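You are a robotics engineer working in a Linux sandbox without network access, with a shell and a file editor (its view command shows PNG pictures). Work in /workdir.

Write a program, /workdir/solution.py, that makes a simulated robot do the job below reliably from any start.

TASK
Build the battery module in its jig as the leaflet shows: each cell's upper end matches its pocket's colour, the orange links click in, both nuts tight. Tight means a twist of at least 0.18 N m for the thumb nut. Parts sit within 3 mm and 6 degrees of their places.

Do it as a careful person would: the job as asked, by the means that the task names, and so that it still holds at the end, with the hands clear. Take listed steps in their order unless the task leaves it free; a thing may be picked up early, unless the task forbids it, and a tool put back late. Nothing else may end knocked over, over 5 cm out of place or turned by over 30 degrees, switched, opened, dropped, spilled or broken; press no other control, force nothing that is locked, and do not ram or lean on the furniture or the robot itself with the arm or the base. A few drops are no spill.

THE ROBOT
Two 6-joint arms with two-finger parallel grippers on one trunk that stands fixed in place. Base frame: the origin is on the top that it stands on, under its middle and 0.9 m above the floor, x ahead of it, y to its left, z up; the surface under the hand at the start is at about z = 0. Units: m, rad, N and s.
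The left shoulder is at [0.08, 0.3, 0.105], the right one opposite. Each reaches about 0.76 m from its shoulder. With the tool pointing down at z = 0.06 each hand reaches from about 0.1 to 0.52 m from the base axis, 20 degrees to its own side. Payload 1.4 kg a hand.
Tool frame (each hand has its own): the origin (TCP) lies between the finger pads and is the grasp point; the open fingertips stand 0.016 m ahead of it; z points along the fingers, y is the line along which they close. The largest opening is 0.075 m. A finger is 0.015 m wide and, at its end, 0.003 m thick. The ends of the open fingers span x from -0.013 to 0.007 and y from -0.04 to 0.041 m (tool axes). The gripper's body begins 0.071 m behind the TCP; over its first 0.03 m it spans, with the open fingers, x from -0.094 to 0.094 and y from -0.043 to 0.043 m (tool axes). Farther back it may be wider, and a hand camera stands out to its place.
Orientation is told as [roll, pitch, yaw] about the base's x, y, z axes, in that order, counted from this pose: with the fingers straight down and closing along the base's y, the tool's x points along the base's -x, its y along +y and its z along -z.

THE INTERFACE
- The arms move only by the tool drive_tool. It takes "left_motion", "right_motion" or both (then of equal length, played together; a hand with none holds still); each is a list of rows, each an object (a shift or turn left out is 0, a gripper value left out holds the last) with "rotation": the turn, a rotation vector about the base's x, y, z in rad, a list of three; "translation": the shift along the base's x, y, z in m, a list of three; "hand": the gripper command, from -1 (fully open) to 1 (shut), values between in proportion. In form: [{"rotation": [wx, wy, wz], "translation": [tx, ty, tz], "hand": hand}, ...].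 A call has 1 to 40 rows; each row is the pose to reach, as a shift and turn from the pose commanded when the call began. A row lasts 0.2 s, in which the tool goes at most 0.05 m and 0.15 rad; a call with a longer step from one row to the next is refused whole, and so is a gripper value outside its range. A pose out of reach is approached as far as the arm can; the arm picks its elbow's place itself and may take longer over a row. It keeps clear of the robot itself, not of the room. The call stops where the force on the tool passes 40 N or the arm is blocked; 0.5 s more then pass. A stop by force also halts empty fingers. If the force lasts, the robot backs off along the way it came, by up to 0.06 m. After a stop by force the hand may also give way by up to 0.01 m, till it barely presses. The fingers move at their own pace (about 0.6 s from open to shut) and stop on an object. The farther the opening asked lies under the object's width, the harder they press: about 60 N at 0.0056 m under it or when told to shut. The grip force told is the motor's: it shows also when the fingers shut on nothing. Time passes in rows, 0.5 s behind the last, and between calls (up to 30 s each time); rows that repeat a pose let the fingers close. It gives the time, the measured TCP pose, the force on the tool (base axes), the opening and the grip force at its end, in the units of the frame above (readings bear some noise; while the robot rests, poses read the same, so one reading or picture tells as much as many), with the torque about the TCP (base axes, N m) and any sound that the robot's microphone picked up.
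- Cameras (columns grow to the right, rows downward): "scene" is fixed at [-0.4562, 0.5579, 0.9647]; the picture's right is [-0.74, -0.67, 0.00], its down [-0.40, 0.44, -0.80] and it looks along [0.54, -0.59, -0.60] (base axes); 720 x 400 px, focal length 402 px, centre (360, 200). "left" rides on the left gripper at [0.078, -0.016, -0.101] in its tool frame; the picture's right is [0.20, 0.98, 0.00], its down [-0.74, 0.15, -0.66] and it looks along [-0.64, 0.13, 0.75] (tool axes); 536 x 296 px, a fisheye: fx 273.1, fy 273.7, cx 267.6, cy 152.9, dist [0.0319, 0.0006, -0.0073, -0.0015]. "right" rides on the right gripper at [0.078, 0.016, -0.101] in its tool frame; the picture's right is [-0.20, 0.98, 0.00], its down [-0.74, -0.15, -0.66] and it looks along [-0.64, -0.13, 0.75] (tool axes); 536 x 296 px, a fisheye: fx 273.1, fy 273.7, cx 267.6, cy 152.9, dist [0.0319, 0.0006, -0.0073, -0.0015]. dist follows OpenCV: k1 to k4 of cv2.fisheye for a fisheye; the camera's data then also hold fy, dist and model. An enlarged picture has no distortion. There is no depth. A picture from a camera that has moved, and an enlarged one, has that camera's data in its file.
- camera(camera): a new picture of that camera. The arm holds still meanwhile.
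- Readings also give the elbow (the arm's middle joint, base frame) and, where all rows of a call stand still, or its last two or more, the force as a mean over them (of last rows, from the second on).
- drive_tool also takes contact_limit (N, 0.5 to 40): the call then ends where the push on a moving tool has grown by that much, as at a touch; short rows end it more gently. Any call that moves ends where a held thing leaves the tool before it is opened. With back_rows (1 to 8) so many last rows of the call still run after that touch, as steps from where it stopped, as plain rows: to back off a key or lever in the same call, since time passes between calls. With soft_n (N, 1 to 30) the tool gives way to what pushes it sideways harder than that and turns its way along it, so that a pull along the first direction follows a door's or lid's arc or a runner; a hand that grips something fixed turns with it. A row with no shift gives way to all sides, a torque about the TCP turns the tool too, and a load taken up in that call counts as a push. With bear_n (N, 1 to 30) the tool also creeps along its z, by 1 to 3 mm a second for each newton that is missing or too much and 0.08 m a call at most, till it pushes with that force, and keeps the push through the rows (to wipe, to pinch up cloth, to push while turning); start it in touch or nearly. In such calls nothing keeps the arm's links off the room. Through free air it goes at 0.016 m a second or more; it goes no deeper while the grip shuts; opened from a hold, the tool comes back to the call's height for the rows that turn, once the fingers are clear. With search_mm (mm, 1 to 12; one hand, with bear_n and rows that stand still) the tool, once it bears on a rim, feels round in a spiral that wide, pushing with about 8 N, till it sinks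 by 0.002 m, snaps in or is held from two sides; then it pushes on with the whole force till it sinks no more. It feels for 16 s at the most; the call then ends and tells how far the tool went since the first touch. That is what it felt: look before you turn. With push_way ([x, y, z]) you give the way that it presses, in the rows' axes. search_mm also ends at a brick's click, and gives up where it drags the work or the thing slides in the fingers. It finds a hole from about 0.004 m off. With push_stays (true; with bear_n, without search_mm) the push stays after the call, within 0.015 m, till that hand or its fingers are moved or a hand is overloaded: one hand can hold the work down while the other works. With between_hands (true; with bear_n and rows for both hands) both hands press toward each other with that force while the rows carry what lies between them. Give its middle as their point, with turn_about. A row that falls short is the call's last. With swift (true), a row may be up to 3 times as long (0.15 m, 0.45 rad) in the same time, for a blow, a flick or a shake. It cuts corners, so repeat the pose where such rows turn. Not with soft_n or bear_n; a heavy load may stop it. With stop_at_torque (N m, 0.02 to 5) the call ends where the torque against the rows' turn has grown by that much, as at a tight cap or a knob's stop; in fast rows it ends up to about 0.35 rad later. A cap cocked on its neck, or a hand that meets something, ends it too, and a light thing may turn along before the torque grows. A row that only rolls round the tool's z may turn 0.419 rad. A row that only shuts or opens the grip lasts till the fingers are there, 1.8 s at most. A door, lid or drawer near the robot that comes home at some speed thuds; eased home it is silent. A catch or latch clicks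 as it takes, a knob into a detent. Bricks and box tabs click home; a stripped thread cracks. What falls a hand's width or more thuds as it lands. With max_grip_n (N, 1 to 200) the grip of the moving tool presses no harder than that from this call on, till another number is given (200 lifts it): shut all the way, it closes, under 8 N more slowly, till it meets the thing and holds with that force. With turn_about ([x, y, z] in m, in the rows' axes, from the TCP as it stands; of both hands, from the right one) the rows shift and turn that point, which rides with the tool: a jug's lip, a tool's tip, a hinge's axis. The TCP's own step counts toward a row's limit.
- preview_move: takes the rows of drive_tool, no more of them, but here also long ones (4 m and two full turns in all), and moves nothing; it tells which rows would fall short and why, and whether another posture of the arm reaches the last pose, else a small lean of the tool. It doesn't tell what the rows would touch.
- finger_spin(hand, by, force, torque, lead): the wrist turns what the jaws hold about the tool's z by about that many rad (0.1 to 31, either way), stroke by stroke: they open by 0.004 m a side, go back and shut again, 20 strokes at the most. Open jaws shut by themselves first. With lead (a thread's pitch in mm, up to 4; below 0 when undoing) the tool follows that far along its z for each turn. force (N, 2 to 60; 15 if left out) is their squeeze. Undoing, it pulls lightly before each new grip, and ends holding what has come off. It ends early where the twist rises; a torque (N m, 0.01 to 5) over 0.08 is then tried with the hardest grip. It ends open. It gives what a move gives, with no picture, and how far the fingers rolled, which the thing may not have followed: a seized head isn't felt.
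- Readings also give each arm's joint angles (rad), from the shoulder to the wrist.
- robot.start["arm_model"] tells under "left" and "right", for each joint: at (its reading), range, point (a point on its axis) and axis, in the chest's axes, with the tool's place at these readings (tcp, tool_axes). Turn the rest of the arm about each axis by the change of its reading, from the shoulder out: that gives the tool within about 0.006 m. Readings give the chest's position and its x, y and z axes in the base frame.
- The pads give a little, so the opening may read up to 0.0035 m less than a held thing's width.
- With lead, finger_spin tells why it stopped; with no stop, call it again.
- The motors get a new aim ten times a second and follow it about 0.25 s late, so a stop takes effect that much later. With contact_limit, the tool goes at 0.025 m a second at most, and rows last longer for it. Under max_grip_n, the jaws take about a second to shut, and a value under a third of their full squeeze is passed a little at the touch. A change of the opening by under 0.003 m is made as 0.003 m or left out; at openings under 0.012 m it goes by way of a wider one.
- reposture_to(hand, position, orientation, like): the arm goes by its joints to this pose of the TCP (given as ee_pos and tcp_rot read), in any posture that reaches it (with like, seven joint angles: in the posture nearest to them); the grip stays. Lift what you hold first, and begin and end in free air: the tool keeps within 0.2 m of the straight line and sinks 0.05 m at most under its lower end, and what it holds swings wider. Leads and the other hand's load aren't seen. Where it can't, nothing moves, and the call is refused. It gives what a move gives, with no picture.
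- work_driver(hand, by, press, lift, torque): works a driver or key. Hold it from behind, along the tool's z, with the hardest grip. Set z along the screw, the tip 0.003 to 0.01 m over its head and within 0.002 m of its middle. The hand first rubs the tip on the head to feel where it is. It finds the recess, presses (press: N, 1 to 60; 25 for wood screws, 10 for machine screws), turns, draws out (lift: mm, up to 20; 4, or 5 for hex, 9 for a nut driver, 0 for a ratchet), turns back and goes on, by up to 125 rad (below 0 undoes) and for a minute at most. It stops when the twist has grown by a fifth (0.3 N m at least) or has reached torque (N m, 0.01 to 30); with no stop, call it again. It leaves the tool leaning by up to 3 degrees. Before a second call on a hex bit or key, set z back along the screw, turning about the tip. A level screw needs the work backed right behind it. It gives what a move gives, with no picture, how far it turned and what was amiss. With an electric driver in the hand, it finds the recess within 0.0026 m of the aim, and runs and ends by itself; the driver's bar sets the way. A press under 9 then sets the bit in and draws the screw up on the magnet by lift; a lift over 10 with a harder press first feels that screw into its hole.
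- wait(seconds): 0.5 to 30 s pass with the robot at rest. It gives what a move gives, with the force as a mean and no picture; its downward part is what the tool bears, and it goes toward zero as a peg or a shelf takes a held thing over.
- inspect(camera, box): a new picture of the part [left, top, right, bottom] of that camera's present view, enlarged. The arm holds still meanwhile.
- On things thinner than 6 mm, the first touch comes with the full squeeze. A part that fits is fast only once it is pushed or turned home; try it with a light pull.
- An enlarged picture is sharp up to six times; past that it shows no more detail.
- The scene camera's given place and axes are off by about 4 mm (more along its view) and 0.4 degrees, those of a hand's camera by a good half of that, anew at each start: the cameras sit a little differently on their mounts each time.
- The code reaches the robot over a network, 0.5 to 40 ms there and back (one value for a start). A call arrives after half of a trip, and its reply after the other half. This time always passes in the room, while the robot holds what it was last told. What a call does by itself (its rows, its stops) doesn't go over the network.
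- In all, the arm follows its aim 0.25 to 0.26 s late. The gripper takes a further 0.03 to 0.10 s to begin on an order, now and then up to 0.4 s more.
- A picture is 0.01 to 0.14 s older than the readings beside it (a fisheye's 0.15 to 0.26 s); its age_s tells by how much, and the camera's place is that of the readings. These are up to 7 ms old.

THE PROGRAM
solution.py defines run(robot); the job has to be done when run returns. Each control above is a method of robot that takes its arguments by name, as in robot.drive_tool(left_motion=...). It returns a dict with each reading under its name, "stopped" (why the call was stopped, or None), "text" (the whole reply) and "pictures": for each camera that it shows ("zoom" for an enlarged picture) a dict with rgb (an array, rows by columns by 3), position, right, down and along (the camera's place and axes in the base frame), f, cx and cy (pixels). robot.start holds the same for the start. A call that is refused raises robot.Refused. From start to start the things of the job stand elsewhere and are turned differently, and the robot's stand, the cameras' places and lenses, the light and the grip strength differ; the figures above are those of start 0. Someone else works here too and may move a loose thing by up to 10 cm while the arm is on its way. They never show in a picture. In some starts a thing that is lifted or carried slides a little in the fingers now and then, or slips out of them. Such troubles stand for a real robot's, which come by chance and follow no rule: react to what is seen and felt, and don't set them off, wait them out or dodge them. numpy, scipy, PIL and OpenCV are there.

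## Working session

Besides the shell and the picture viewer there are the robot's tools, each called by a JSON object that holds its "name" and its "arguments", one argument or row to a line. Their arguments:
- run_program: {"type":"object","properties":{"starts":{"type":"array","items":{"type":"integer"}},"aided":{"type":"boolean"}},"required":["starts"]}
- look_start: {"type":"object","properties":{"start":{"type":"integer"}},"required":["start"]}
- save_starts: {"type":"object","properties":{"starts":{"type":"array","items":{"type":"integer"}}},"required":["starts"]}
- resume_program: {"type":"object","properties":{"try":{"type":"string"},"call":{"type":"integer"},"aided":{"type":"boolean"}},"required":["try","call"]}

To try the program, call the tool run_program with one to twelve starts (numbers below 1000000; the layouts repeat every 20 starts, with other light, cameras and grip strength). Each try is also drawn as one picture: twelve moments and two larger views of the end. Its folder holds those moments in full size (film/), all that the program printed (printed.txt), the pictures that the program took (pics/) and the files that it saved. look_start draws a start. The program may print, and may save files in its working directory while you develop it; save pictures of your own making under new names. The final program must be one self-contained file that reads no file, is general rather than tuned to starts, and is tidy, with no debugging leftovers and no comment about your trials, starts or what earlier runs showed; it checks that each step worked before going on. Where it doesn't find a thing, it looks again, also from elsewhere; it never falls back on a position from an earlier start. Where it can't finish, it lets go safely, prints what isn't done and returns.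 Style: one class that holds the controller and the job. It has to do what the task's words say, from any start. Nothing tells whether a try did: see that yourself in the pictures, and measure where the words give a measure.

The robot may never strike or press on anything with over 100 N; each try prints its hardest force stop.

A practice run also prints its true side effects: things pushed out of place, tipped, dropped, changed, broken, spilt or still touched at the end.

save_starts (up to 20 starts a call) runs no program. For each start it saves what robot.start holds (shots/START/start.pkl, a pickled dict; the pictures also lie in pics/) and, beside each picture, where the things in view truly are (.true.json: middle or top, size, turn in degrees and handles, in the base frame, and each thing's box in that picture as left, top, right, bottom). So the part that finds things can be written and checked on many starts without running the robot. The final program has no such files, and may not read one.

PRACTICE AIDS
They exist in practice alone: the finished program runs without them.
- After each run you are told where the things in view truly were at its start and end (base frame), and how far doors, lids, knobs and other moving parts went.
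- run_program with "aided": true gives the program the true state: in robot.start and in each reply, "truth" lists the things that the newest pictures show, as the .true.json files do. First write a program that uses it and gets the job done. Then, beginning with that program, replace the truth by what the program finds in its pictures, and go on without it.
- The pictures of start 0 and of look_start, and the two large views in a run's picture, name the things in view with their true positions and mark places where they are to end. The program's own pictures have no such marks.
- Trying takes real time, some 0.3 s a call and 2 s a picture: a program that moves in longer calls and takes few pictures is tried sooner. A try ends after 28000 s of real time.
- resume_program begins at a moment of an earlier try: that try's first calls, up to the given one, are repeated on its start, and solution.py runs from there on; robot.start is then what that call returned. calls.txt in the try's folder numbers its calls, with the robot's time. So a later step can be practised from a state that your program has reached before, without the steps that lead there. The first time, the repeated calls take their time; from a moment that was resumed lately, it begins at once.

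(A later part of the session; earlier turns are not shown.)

```bash
cd /workdir; ls; ls src runs; wc -l src/*; cat src/core.py
```

```text
__pycache__
dev
lay.py
mont.py
pics
runs
shots
solution.py
src
start0
runs:
002_start1
003_start0
004_start0
005_start1
005_start10
005_start12
005_start2
005_start3
005_start4
005_start5
005_start6
005_start7
005_start9
006_start4
006_start6
007_start2
008_start2

src:
core.py
ctl.py
devtail.py
job.py
mk.sh
x1.py
x2.py
  412 src/core.py
  202 src/ctl.py
   70 src/devtail.py
  255 src/job.py
    2 src/mk.sh
   29 src/x1.py
    5 src/x2.py
  975 total
"""Builds the battery module: cells, upper holder, links, protection board, lid and thumb nuts.

Lengths are in mm and angles in rad. Poses are 4 x 4 matrices. A part's frame lies in the middle of
its underside. A hand's frame lies at its TCP, with z toward the wrist and x away from its camera.
"""

from types import SimpleNamespace

import cv2
import numpy as np
from scipy.optimize import least_squares
from scipy.spatial.transform import Rotation

HANDS = ("left", "right")
JOINTS = [0, 1, 3, 4, 5, 6]
DEG = np.pi / 180

# A finger's cross-sections: height, front edge, and the inner and outer face beyond half the opening.
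FINGER = np.array([[-15.5, 4.3, 0.0, 2.65], [-8.6, 10.8, 0.0, 4.0], [-0.6, 18.0, 0.1, 5.45],
                   [9.4, 27.2, 0.7, 7.1], [19.4, 36.3, 1.35, 10.7], [34.4, 49.9, 2.3, 17.1],
                   [49.4, 63.4, 3.15, 23.4], [70.0, 82.0, 3.15, 27.0]])
FINGER_BACK = -6.2
FINGER_TIP = 15.5
WIDEST = 75.0
GRIP_FORCE = 30

MAT = 12.0
TRAVEL = 168.0
WIDE_BOX = [100, 0, 436, 170]

# The module, in the frame of its base. Even pockets are red, odd ones blue.
POCKETS = np.array([[(i // 5 - 0.5) * 33, (i % 5 - 2) * 28] for i in range(10)])
STUDS = np.array([[0.0, -82.0], [0.0, 82.0]])
CELL = 65.0
POCKET_FLOOR, POCKET_RIM, POST_TOP, STUD_TOP = 5.0, 19.0, 61.0, 113.0

# Weights of red, green and blue that make a colour stand out.
BRIGHT = np.array([1, 1, 1]) / 3
RED = np.array([1, -0.5, -0.5])
BLUE = np.array([-0.7, -0.3, 1])
GREEN = np.array([-0.5, 1, -0.5])
ORANGE = np.array([1, 0, -1.0])
YELLOW = np.array([0.5, 0.5, -1])

# How far a fit may leave its guess: along x, y, z and about them.
FREE = (20, 20, 20, 6 * DEG, 6 * DEG, 6 * DEG)
LYING = (10, 10, 1.5, 0.3 * DEG, 0.3 * DEG, 6 * DEG)


def pose(xyz=(0, 0, 0), yaw=0.0, roll=0.0, pitch=0.0):
    result = np.eye(4)
    result[:3, :3] = Rotation.from_euler("xyz", [roll, pitch, yaw]).as_matrix()
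    result[:len(xyz), 3] = xyz
    return result


def from_twist(twist):
    result = np.eye(4)
    result[:3, :3], result[:3, 3] = cv2.Rodrigues(np.array(twist[3:], float))[0], twist[:3]
    return result


def to_twist(frame):
    return np.r_[frame[:3, 3], Rotation.from_matrix(frame[:3, :3]).as_rotvec()]


def inverse(frame):
    return np.linalg.inv(frame)


def apply(frame, points):
    return np.asarray(points, float) @ frame[:3, :3].T + frame[:3, 3]


def gap(start, end):
    """Shift and turn, along the room's axes, that lead from one pose to another."""
    return np.r_[end[:3, 3] - start[:3, 3], Rotation.from_matrix(end[:3, :3] @ start[:3, :3].T).as_rotvec()]


def shifted(frame, change):
    """The pose after a shift and turn along the room's axes."""
    result = from_twist(np.r_[change, np.zeros(6 - len(change))])
    result[:3, :3] = result[:3, :3] @ frame[:3, :3]
    result[:3, 3] += frame[:3, 3]
    return result


def raised(frame, height):
    return shifted(frame, [0, 0, height])


def at_height(frame, z):
    return raised(frame, z - frame[2, 3])


def yaw_of(frame):
    return np.arctan2(frame[1, 0], frame[0, 0])


def lean_of(frame):
    return np.arccos(np.clip(frame[2, 2], -1, 1))


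def upright(frame):
    return pose(frame[:3, 3], yaw_of(frame))


def distance(a, b):
    """Distance between two poses as seen from above."""
    return np.linalg.norm(a[:2, 3] - b[:2, 3])


# A part's look is a table of points on its edges. Each row holds the point, the edge's direction,
# the direction across it, and the colour weights under which the picture gets darker that way.

def line_edge(start, end, across, colour, count=8):
    start, end = np.array(start, float), np.array(end, float)
    along = (end - start) / np.linalg.norm(end - start)
    points = start + (np.arange(count)[:, None] + 0.5) / count * (end - start)
    return np.c_[points, np.tile(np.r_[along, across, colour], (count, 1))]


def round_edge(xy, z, radius, colour, count=16):
    angles = np.arange(count) * 2 * np.pi / count
    out = np.c_[np.cos(angles), np.sin(angles), np.zeros(count)]
    return np.c_[np.r_[xy, z] + radius * out, np.cross([0, 0, 1], out), out, np.tile(colour, (count, 1))]


def oblong_edge(half_x, half_y, z, colour, counts=(16, 30)):
    return np.vstack([line_edge([-half_x, s * half_y, z], [half_x, s * half_y, z], [0, s, 0], colour, counts[0])
                      for s in (-1, 1)]
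                     + [line_edge([s * half_x, -half_y, z], [s * half_x, half_y, z], [s, 0, 0], colour, counts[1])
                        for s in (-1, 1)])


def facing(edges, eye):
    """Which of these edge points have their outer side toward the eye."""
    return ((eye - edges[:, :3]) * edges[:, 6:9]).sum(1) > 0


def outline(top, bottom, eye):
    """An upright body's outline: its top edge on the far side and its bottom edge on the near side."""
    return np.where(facing(top, eye)[:, None], bottom, top)


def rod_edge(xy, low, high, radius, eye, colour, count=8):
    """The two sides of an upright cylinder as seen from the eye."""
    sight = eye[:2] - xy
    turn = np.arccos(min(1, radius / np.linalg.norm(sight)))
    sides = []
    for angle in np.arctan2(sight[1], sight[0]) + np.array([-turn, turn]):
        out = np.array([np.cos(angle), np.sin(angle), 0])
        sides.append(line_edge(np.r_[xy, low] + radius * out, np.r_[xy, high] + radius * out, out, colour, count))
    return np.vstack(sides)


def rod_points(xy, low, high, radius):
    return np.vstack([round_edge(xy, z, radius, BRIGHT, 12)[:, :3] for z in (low, high)])


def finger_look(eye):
    edges = []
    for side in (-1, 1):
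        front = np.c_[FINGER[:, 1], side * (WIDEST / 2 + FINGER[:, 2]), FINGER[:, 0]]
        back = np.c_[np.full(len(FINGER), FINGER_BACK), side * (WIDEST / 2 + FINGER[:, 3]), FINGER[:, 0]]
        for i in range(6):
            edges += [line_edge(front[i], front[i + 1], [0, -side, 0], -BRIGHT, 5),
                      line_edge(back[i], back[i + 1], [0, side, 0], -BRIGHT, 5)]
        edges.append(line_edge(back[0] - [0, side * 1.4, 0], back[0] - [0, side * 0.5, 0], [0, 0, -1], -BRIGHT, 4))
    return np.vstack(edges)


def base_look(eye):
    edges = []
    for i, pocket in enumerate(POCKETS):
        colour = (RED, BLUE)[i % 2]
        edges += [round_edge(pocket, POCKET_RIM, 13.2, colour), round_edge(pocket, POCKET_RIM, 11.1, -colour)]
    edges += [rod_edge(stud, 28, 58, 9, eye, -BRIGHT) for stud in STUDS]
    return np.vstack(edges)


def cell_look(upper, lower=None):
    """A cell's upper cap and, if that colour is given, its lower cap as well."""
    def look(eye):
        edges = [round_edge([0, 0], CELL, 3.8 if upper is RED else 4.5, -upper),
                 outline(round_edge([0, 0], CELL - 0.3, 9, upper, 32), round_edge([0, 0], CELL - 8.8, 9, upper, 32), eye)]
        if lower is not None:
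            foot, collar = round_edge([0, 0], 0.3, 9, lower, 32), round_edge([0, 0], 8.8, 9, lower, 32)
            near = facing(foot, eye)
            collar[:, 6:9] = [0, 0, 1]
            edges += [foot[near], collar[near], rod_edge(np.zeros(2), 1, 8, 9, eye, lower, 4)]
        return np.vstack(edges)
    return look


def holder_look(eye):
    return np.vstack([oblong_edge(30, 95, 12, BRIGHT)] + [round_edge(xy, 12, 9.8, -BRIGHT) for xy in POCKETS]
                     + [round_edge(xy, 12, 3.4, -BRIGHT, 12) for xy in STUDS])


def link_look(eye):
    return np.vstack([oblong_edge(18, 3, 13, -RED, (8, 2)),
                      outline(oblong_edge(25, 9, 12.5, ORANGE, (20, 10)), oblong_edge(25, 9, 3.7, ORANGE, (20, 10)), eye)])


def board_look(eye):
    return np.vstack([oblong_edge(22, 88, 13, GREEN)] + [round_edge(xy, 13, 3.4, -GREEN) for xy in STUDS])


def lid_look(eye):
    return np.vstack([outline(oblong_edge(30, 95, 26.5, BLUE), oblong_edge(30, 95, 0, BLUE), eye),
                      oblong_edge(17.2, 42, 26.5, BRIGHT, (8, 14))] + [round_edge(xy, 26.5, 3.4, -BRIGHT) for xy in STUDS])


def nut_look(eye):
    return np.vstack([round_edge([0, 0], 13, 3.25, -YELLOW, 32),
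                      outline(round_edge([0, 0], 13, 12.7, YELLOW, 36), round_edge([0, 0], 4.2, 12.7, YELLOW, 36), eye)])


def kind(name, look, colour, size, face, span, grip, held_look=None):
    """A kind of part. Its coloured face lies at height face; it is span wide where the TCP takes it, at height grip."""
    return SimpleNamespace(name=name, look=look, held_look=held_look or look, colour=colour, size=np.array(size),
                           round=size[0] == size[1], face=face, span=span, grip=grip)


RED_CELL = kind("red cell", cell_look(RED), RED, (18, 18, CELL), CELL - 2, 18, CELL - 4, cell_look(RED, BLUE))
BLUE_CELL = kind("blue cell", cell_look(BLUE), BLUE, (18, 18, CELL), CELL - 2, 18, CELL - 4, cell_look(BLUE, RED))
HOLDER = kind("upper holder", holder_look, BRIGHT, (60, 190, 12), 12, 60, 18)
LINK = kind("link", link_look, ORANGE, (50, 18, 13), 9, 50, 21.5)
BOARD = kind("protection board", board_look, GREEN, (44, 176, 22), 13, 36, 30.5)
LID = kind("lid", lid_look, BLUE, (60, 190, 26.5), 20, 60, 20)
NUT = kind("thumb nut", nut_look, YELLOW, (26, 26, 13), 10, 25, 19)
KIT = [(RED_CELL, 5), (BLUE_CELL, 5), (HOLDER, 1), (LINK, 5), (BOARD, 1), (LID, 1), (NUT, 2)]


def rim_of(kind, placed):
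    """Points round a part's top and bottom."""
    half_x, half_y, height = kind.size * [0.5, 0.5, 1]
    return apply(placed, np.vstack([(round_edge([0, 0], z, half_x, BRIGHT) if kind.round else
                                     oblong_edge(half_x, half_y, z, BRIGHT))[:, :3] for z in (height, 0)]))


def project(view, points):
    seen = apply(view.inward, points)
    return seen[..., :2] / np.maximum(seen[..., 2:], 1) * view.focal + view.centre


def on_level(view, pixels, z):
    """Where the rays through these pixels meet the level plane at height z."""
    pixels = np.asarray(pixels, float)
    rays = np.c_[(pixels - view.centre) / view.focal, np.ones(len(pixels))] @ view.camera[:3, :3].T
    eye = view.camera[:3, 3]
    return (eye + rays * ((z - eye[2]) / np.minimum(rays[:, 2:], -1e-3)))[:, :2]


def without(view, *bodies):
    """The view with the outline of each body (a cloud of points) counted as hidden."""
    hidden = view.hidden.copy()
    for points in bodies:
        hull = cv2.convexHull(np.clip(project(view, points), -9000, 9000).astype(np.int32))
        cv2.fillConvexPoly(hidden, hull, 1)
        cv2.polylines(hidden, [hull], True, 1, 5)
    return SimpleNamespace(**{**vars(view), "hidden": hidden})


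def in_sight(view, pixels):
    size = np.array(view.hidden.shape[::-1])
    column, row = np.clip(np.round(pixels), 0, size - 1).astype(int).T
    return (pixels > 2).all(1) & (pixels < size - 3).all(1) & (view.hidden[row, column] == 0)


def match_edges(view, edges, placed, window):
    """For each edge point in sight: the point, the picture's edge nearby, its normal, and if there is one."""
    edges = edges[in_sight(view, project(view, apply(placed, edges[:, :3])))]
    if len(edges) == 0:
        return edges[:, :3], np.zeros((0, 2)), np.zeros((0, 2)), np.zeros(0, bool)
    at, along, across = (project(view, apply(placed, edges[:, :3] + 0.1 * step))
                         for step in (0, edges[:, 3:6], edges[:, 6:9]))
    normal = (along - at)[:, ::-1] * [1, -1]
    normal *= (np.sign((normal * (across - at)).sum(1)) / (np.linalg.norm(normal, axis=1) + 1e-9))[:, None]
    steps = np.arange(-window - 1, window + 1.01, 0.5)
    grid = (at[:, None] + steps[:, None] * normal[:, None]).astype(np.float32)
    colours = cv2.remap(view.rgb, grid[..., 0], grid[..., 1], cv2.INTER_LINEAR, borderMode=cv2.BORDER_REPLICATE)
    level = (colours * edges[:, None, 9:]).sum(2)
    drop = level[:, :-2] - level[:, 2:]
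    best = np.argmax(drop[:, 1:-1] * (1 - 0.3 * (steps[2:-2] / window) ** 2), axis=1) + 1
    before, peak, after = (drop[np.arange(len(best)), best + i] for i in (-1, 0, 1))
    offset = steps[best + 1] + np.clip((before - after) / np.minimum(before - 2 * peak + after, -1e-6) / 4, -0.5, 0.5)
    return edges[:, :3], at + offset[:, None] * normal, normal, (peak > 4) & (peak >= before) & (peak >= after)


def fit(view, look, guess, freedom, windows=(10, 6, 3, 2)):
    """Lays a look on the picture. Gives its pose, how many edge points agree, and their share."""
    placed, prior = guess, np.diag(1 / np.square(freedom))
    for window in windows:
        edges = look(apply(inverse(placed), view.camera[:3, 3]))
        points, found, normal, good = match_edges(view, edges, placed, window)
        if good.sum() < 6:
            return SimpleNamespace(pose=guess, count=0, share=0.0)
        points, found, normal = points[good], found[good], normal[good]
        for _ in range(4):
            relative = view.inward @ placed
            seen = apply(relative, points)
            miss = ((project(view, apply(placed, points)) - found) * normal).sum(1)
            slope = np.c_[normal, -(normal * seen[:, :2]).sum(1) / seen[:, 2]] * view.focal / seen[:, 2:]
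            slope = slope @ relative[:3, :3]
            jacobian = np.c_[slope, np.cross(points, slope)]
            weighted = jacobian.T / (1 + (6 * miss / window) ** 2)
            pull = weighted @ miss + prior @ to_twist(inverse(guess) @ placed)
            placed = placed @ from_twist(-np.linalg.solve(weighted @ jacobian + prior, pull))
    count = int((np.abs(miss) < 1.2).sum())
    return SimpleNamespace(pose=placed, count=count, share=count / len(good))


def patches(view, colour, z):
    """Outlines of the patches of a colour, at several thresholds, laid on the level plane at height z."""
    total = view.rgb.sum(2)
    if colour is BRIGHT:
        strength, thresholds = total / np.median(total[view.hidden == 0]), (1.9, 1.65, 1.45, 1.3, 1.15)
    else:
        strength, thresholds = view.rgb @ colour.astype(np.float32) / (total + 30), (0.26, 0.19, 0.14, 0.1, 0.065, 0.04)
    for threshold in thresholds:
        mask = ((strength > threshold) & (view.hidden == 0)).astype(np.uint8)
        for contour in cv2.findContours(mask, cv2.RETR_LIST, cv2.CHAIN_APPROX_NONE)[0]:
            if cv2.contourArea(contour, oriented=True) < -40:
                yield on_level(view, contour[:, 0], z).astype(np.float32)


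def round_patches(view, colour, z, smallest, largest):
    """The middles of the round patches of a colour whose radius lies in this range."""
    middles = []
    for patch in patches(view, colour, z):
        middle, radius = cv2.minEnclosingCircle(patch)
        if (smallest < radius < largest and cv2.contourArea(cv2.convexHull(patch)) > 0.65 * np.pi * radius ** 2
                and all(np.hypot(*np.subtract(middle, other)) > radius for other in middles)):
            middles.append(middle)
    return middles


def find_base(view, near=None):
    """The module base, told by the chequer of its pocket rims, or None. Near a known pose seven rims will do."""
    red, blue = (round_patches(view, colour, MAT + POCKET_RIM, 10.5, 17) for colour in (RED, BLUE))
    rims, pattern = np.array([complex(*middle) for middle in red + blue]), POCKETS @ [1, 1j]
    wrong_colour = 99 * (np.arange(10)[:, None] % 2 != (np.arange(len(rims)) >= len(red)))
    best = []
    for a, b in np.argwhere(np.abs(np.abs(rims[:, None] - rims) - 28) < 4.5):
        for pocket in (0, 1, 2, 3, 5, 6, 7, 8):
            turn = (rims[b] - rims[a]) / 28j
            middle = rims[a] - pattern[pocket] * turn
            placed = pose([middle.real, middle.imag, MAT], np.angle(turn))
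            miss = np.abs((middle + pattern * turn)[:, None] - rims) + wrong_colour
            pairs = [(i, j) for i, j in enumerate(miss.argmin(1)) if miss[i, j] < 7]
            if len(pairs) > len(best) and (near is None or distance(near, placed) < 40 and abs(gap(near, placed)[5]) < 0.5):
                best, guess = pairs, placed
    if len(best) < (9 if near is None else 7):
        return None
    pockets, seen = np.array(best).T
    points = np.c_[POCKETS[pockets], np.full(len(best), POCKET_RIM)]
    pixels = project(view, np.c_[rims[seen].real, rims[seen].imag, np.full(len(best), MAT + POCKET_RIM)])
    twist = least_squares(lambda x: np.r_[(project(view, apply(guess @ from_twist(x), points)) - pixels).ravel(),
                                          x / FREE], np.zeros(6), x_scale=FREE).x
    found = fit(view, base_look, guess @ from_twist(twist), FREE, (8, 5, 3, 2))
    return found.pose if found.share > 0.55 else None


def find_parts(view, kind):
    """The poses of the parts of a kind that lie or stand on the mat."""
    guesses, level = [], MAT + kind.face
    if kind.round:
        radius = kind.size[0] / 2
        guesses = [pose([*xy, MAT]) for xy in round_patches(view, kind.colour, level, 0.85 * radius, 1.2 * radius + 3)]
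    else:
        wanted = np.sort(kind.size[:2])
        for patch in patches(view, kind.colour, level):
            middle, sides, angle = cv2.minAreaRect(patch)
            guess = pose([*middle, MAT], (angle + 90 * ((sides[0] > sides[1]) != (kind.size[0] > kind.size[1]))) * DEG)
            if ((np.sort(sides) > 0.9 * wanted - 2).all() and (np.sort(sides) < 1.08 * wanted + 1.2 * kind.size[2]).all()
                    and all(distance(guess, other) > 4 for other in guesses)):
                guesses.append(guess)
    found = []
    for result in sorted((fit(view, kind.look, guess, LYING, (14, 9, 5, 3, 2)) for guess in guesses),
                         key=lambda result: -result.share):
        if (result.share > 0.55 and result.count > 24 and abs(result.pose[2, 3] - MAT) < 7
                and all(distance(result.pose, other) > 12 for other in found) and coloured(view, kind, result.pose)):
            found.append(result.pose)
    return [oriented(view, kind, placed) for placed in found]


def colour_at(view, points, colour):
    """How strongly a colour shows at those of these points that are in sight."""
    pixels = project(view, points)
    column, row = np.round(pixels[in_sight(view, pixels)]).astype(int).T
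    rgb = view.rgb[row, column]
    return rgb @ colour / (rgb.sum(1) + 30)


def coloured(view, kind, placed):
    """Whether a part at this pose shows its colour, near the edge of its face."""
    half_x, half_y = kind.size[:2] / 2 - 2.2
    top = max(kind.face, kind.size[2] * (kind is not BOARD))
    points = round_edge([0, 0], top, half_x, RED) if kind.round else oblong_edge(half_x, half_y, top, RED)
    strength = colour_at(view, apply(placed, points[:, :3]), kind.colour)
    return len(strength) > 5 and np.median(strength) > 0.075


def oriented(view, kind, placed):
    """Of a part's two like poses the one with its x ahead; for the board, with its connector toward its -y."""
    flip = np.cos(yaw_of(placed)) < 0
    if kind is BOARD:
        ends = [colour_at(view, apply(placed, round_edge([0, y], 19, 4, RED)[:, :3]), ORANGE).sum() for y in (-62, 62)]
        flip = ends[1] > ends[0]
    return placed @ pose(yaw=np.pi * flip)
```

```bash
cd /workdir; cat src/ctl.py
```

```text
class ModuleBuilder:
    """Drives the two arms and does the job."""

    def __init__(self, robot):
        self.robot = robot
        self.readings = robot.start
        self.arms = {hand: self.new_arm(hand) for hand in HANDS}
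        self.base = None
        self.main, self.helper = HANDS
        self.loose, self.fitted = [], []

    # ---- Kinematics ----

    def new_arm(self, hand):
        start = self.robot.start
        model, picture = start["arm_model"][hand], start["pictures"][hand]
        chest = np.array(start["chest position"])
        axes = np.array(model["axis"])[JOINTS]
        tool, camera = pose(1000 * (chest + model["tcp"])), pose(1000 * np.array(picture["position"]))
        tool[:3, :3] = Rotation.from_matrix(np.array(model["tool_axes"]).T * [-1, 1, -1]).as_matrix()
        camera[:3, :3] = Rotation.from_matrix(np.c_[picture["right"], picture["down"], picture["along"]]).as_matrix()
        return SimpleNamespace(
            axes=axes / np.linalg.norm(axes, axis=1)[:, None], pivots=1000 * (chest + np.array(model["point"])[JOINTS]),
            home=np.array(model["at"])[JOINTS], limits=np.array(model["range"])[JOINTS] + [0.01, -0.01], tool=tool,
            mount=inverse(self.read_pose(hand)) @ camera, offsets=np.zeros(6), shift=np.zeros(3),
            aim=self.read_pose(hand), sightings=[], held=None, side=1 if hand == "left" else -1,
            lens=(picture["f"], [picture["cx"], picture["cy"]], picture["rgb"].shape[1::-1]))

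    def read_pose(self, hand):
        roll, pitch, yaw = self.readings[hand + "_tcp_rot"]
        return pose(1000 * np.array(self.readings[hand + "_ee_pos"]), yaw, roll, pitch)

    def read_joints(self, hand):
        return np.array(self.readings[hand + "_joint angles"])[JOINTS]

    def width(self, hand):
        return 1000 * self.readings[hand + "_width"]

    def chain(self, hand, joints):
        """The hand's pose at these joint angles, and its Jacobian."""
        arm, frame, axes, pivots = self.arms[hand], np.eye(4), [], []
        for axis, pivot, angle in zip(arm.axes, arm.pivots, joints - arm.home):
            axes.append(frame[:3, :3] @ axis)
            pivots.append(apply(frame, pivot))
            link = from_twist(np.r_[pivot, angle * axis])
            link[:3, 3] -= link[:3, :3] @ pivot
            frame = frame @ link
        frame = frame @ arm.tool
        return frame, np.c_[np.cross(axes, frame[:3, 3] - np.array(pivots)), axes].T

    def correction(self, hand, joints):
        """What turns a pose as read into the true one, in this posture."""
        arm = self.arms[hand]
        return pose(arm.shift) @ self.chain(hand, joints + arm.offsets)[0] @ inverse(self.chain(hand, joints)[0])

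    def hand_pose(self, hand):
        return self.correction(hand, self.read_joints(hand)) @ self.read_pose(hand)

    def solve(self, hand, goal, joints=None):
        """Joint readings that bring the hand to the goal, and the pose reached: at a limit it leans."""
        arm = self.arms[hand]
        joints = self.read_joints(hand) if joints is None else joints
        weights = np.array([1, 1, 1, 30, 30, 100])
        for _ in range(25):
            frame, jacobian = self.chain(hand, joints + arm.offsets)
            frame = shifted(frame, arm.shift)
            miss, jacobian = weights * gap(frame, goal), weights[:, None] * jacobian
            step = np.linalg.lstsq(jacobian, miss, rcond=None)[0]
            allowed = np.clip(joints + step, *arm.limits.T) - joints
            free = np.abs(allowed - step) < 1e-9
            allowed[free] = np.linalg.lstsq(jacobian[:, free], miss - jacobian[:, ~free] @ allowed[~free], rcond=None)[0]
            moved = np.clip(joints + allowed / max(1, np.abs(allowed).max() / 0.4), *arm.limits.T)
            if np.abs(moved - joints).max() < 2e-5:
                break
            joints = moved
        return joints, frame

    def reaches(self, hand, goal, lean=0.5 * DEG):
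        miss = gap(self.solve(hand, goal)[1], goal)
        return np.linalg.norm(miss[:3]) < 1 and np.linalg.norm(miss[3:5]) < lean and abs(miss[5]) < 0.5 * DEG + lean / 4

    # ---- Motion ----

    def drive(self, hand, changes, opening=None, **options):
        """Plays rows, each a shift and turn from the commanded pose, and keeps track of that pose."""
        arm = self.arms[hand]
        rows = [{"translation": [float(v) / 1000 for v in change[:3]], "rotation": [float(v) for v in change[3:]]}
                for change in changes]
        if opening is not None:
            rows[0]["hand"] = float(np.clip(1 - 2 * opening / WIDEST, -1, 1))
        self.readings = self.robot.drive_tool(**{hand + "_motion": rows}, **options)
        arm.aim = self.read_pose(hand) if self.readings["stopped"] else shifted(arm.aim, changes[-1])
        return not self.readings["stopped"]

    def path(self, hand, goal, stride):
        """Rows that lead the hand along a straight line to the goal."""
        arm, joints = self.arms[hand], self.read_joints(hand)
        start, end = (np.r_[frame[:3, 3], Rotation.from_matrix(frame[:3, :3]).as_euler("xyz")]
                      for frame in (self.hand_pose(hand), goal))
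        slack = gap(self.read_pose(hand), arm.aim)
        length = np.linalg.norm(end[:3] - start[:3]) + np.linalg.norm(slack[:3])
        count = int(max(length / stride, np.linalg.norm(end[3:] - start[3:]) / 0.12)) + 1
        changes = []
        for share in np.arange(1, count + 1) / count:
            x, y, z, roll, pitch, yaw = start + share * (end - start)
            joints, reached = self.solve(hand, pose([x, y, z], yaw, roll, pitch), joints)
            changes.append(gap(arm.aim, inverse(self.correction(hand, joints)) @ reached) + (1 - share) * slack)
        return changes

    def move(self, hand, goal, opening=None, stride=30, **options):
        """Moves straight to the goal and comes to rest. False if the move was stopped."""
        changes = self.path(hand, goal, stride)
        return self.drive(hand, changes + changes[-1:] * 2, opening, **options)

    def travel(self, hand, goal, opening=None):
        """Rises clear of all that stands on the way, crosses over, and stops above the goal."""
        start, held = self.hand_pose(hand), self.arms[hand].held
        hang, radius = FINGER_TIP, 95
        if held:
            corners = rim_of(held.kind, held.relative)
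            hang, radius = max(hang, -corners[:, 2].min()), max(60, np.linalg.norm(corners[:, :2], axis=1).max() + 15)
        points = self.obstacles()
        way = goal[:2, 3] - start[:2, 3]
        share = np.clip((points[:, :2] - start[:2, 3]) @ way / (way @ way + 1e-6), 0, 1)
        near = np.linalg.norm(points[:, :2] - start[:2, 3] - share[:, None] * way, axis=1) < radius
        height = max(points[near, 2].max(initial=MAT + 20) + hang + 15, goal[2, 3])
        if start[2, 3] < height - 4:
            self.move(hand, at_height(start, height))
        self.move(hand, at_height(goal, height), opening)

    def grip(self, hand, opening, **options):
        self.drive(hand, [np.zeros(6)] * 2, opening, **options)

    def settle(self, hand, goal, tolerance=0.6, tries=5):
        """Works off what friction leaves between the hand and the goal."""
        goal = self.solve(hand, goal)[1]
        for _ in range(tries):
            miss = gap(self.hand_pose(hand), goal)
            if max(np.linalg.norm(miss[:3]), 80 * np.linalg.norm(miss[3:])) < tolerance:
                break
            self.drive(hand, [miss] * 2)

    # ---- Vision ----

    def look(self, hand, points=None):
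        """A picture from the hand's camera, enlarged round these points if there are any."""
        box = WIDE_BOX
        if points is not None:
            focal, centre, size = self.arms[hand].lens
            seen = apply(inverse(self.hand_pose(hand) @ self.arms[hand].mount), points)
            radius = np.linalg.norm(seen[:, :2], axis=1, keepdims=True)
            pixels = seen[:, :2] / radius * np.arctan2(radius, seen[:, 2:]) * 1.01 * focal + centre
            low, high = pixels.min(0) - 8, pixels.max(0) + 8
            if (low > 0).all() and (high < size).all():
                box = [int(value) for value in (*low, *high)]
        return self.new_view(hand, self.robot.inspect(camera=hand, box=box)["pictures"]["zoom"])

    def new_view(self, hand, picture):
        frame = self.hand_pose(hand)
        camera = frame @ self.arms[hand].mount
        view = SimpleNamespace(rgb=cv2.GaussianBlur(picture["rgb"].astype(np.float32), (0, 0), 0.7),
                               focal=picture["f"], centre=np.array([picture["cx"], picture["cy"]]) - 0.5,
                               camera=camera, inward=inverse(camera), hand=frame,
                               hidden=np.zeros(picture["rgb"].shape[:2], np.uint8))
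        bodies = [[(x, y, z) for x in (-8, 94) for y in (-43, 43) for z in (66, 90)]]
        for side in (-1, 1):
            for part in (FINGER[:4], FINGER[3:]):
                bodies.append([(x, side * (self.width(hand) / 2 + y), z) for z, front, inner, outer in part
                               for x, y in ((front, inner), (FINGER_BACK, inner), (FINGER_BACK, outer))])
        return without(view, *(apply(frame, body) for body in bodies))

    def calibrate_mount(self, hand, view):
        """Finds the camera's true place on the hand from the outline of the open fingers."""
        view.hidden[:] = 0
        freedom = (4, 4, 4, 0.3 * DEG, 0.3 * DEG, 0.3 * DEG)
        best = max((fit(view, finger_look, view.hand @ pose([0, y, z]), freedom, (14, 8, 4, 2))
                    for y in (-4, 0, 4) for z in (-6, 0, 6)), key=lambda found: found.count)
        if best.share > 0.7:
            self.arms[hand].mount = inverse(best.pose) @ view.camera
        return best.share > 0.7

    def calibrate_arm(self, hand, view, base):
        """Adds a sighting of the module base and fits the joints' offsets to all of this arm's sightings."""
        arm = self.arms[hand]
        arm.sightings.append((self.read_joints(hand), self.read_pose(hand), inverse(view.hand) @ base))
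        anchored = any(other.sightings for other in self.arms.values() if other is not arm)
        anchor = self.base if anchored else base
        offsets = np.array([1.0 if anchored else 0.01, 0.7, 0.7, 2.5, 2.5, 2.5]) * DEG
        spread = np.r_[offsets, [15, 15, 8] if anchored else [0.1, 0.1, 8], [0.01, 0.01, 1e-4] if anchored else [50, 50, 1]]
        noise = np.array([1, 1, 0.7, 0.25 * DEG, 0.25 * DEG, 0.6 * DEG])

        def misses(values):
            arm.offsets, arm.shift = values[:6], values[6:9]
            placed = pose(np.r_[anchor[:2, 3] + values[9:11], MAT], yaw_of(anchor) + values[11])
            return np.concatenate([gap(self.correction(hand, joints) @ read @ seen, placed) / noise
                                   for joints, read, seen in arm.sightings] + [values / spread])

        values = least_squares(misses, np.zeros(12), x_scale=spread).x
        self.last_misses = misses(values)
        self.base = pose(np.r_[anchor[:2, 3] + values[9:11], MAT], yaw_of(anchor) + values[11])
```

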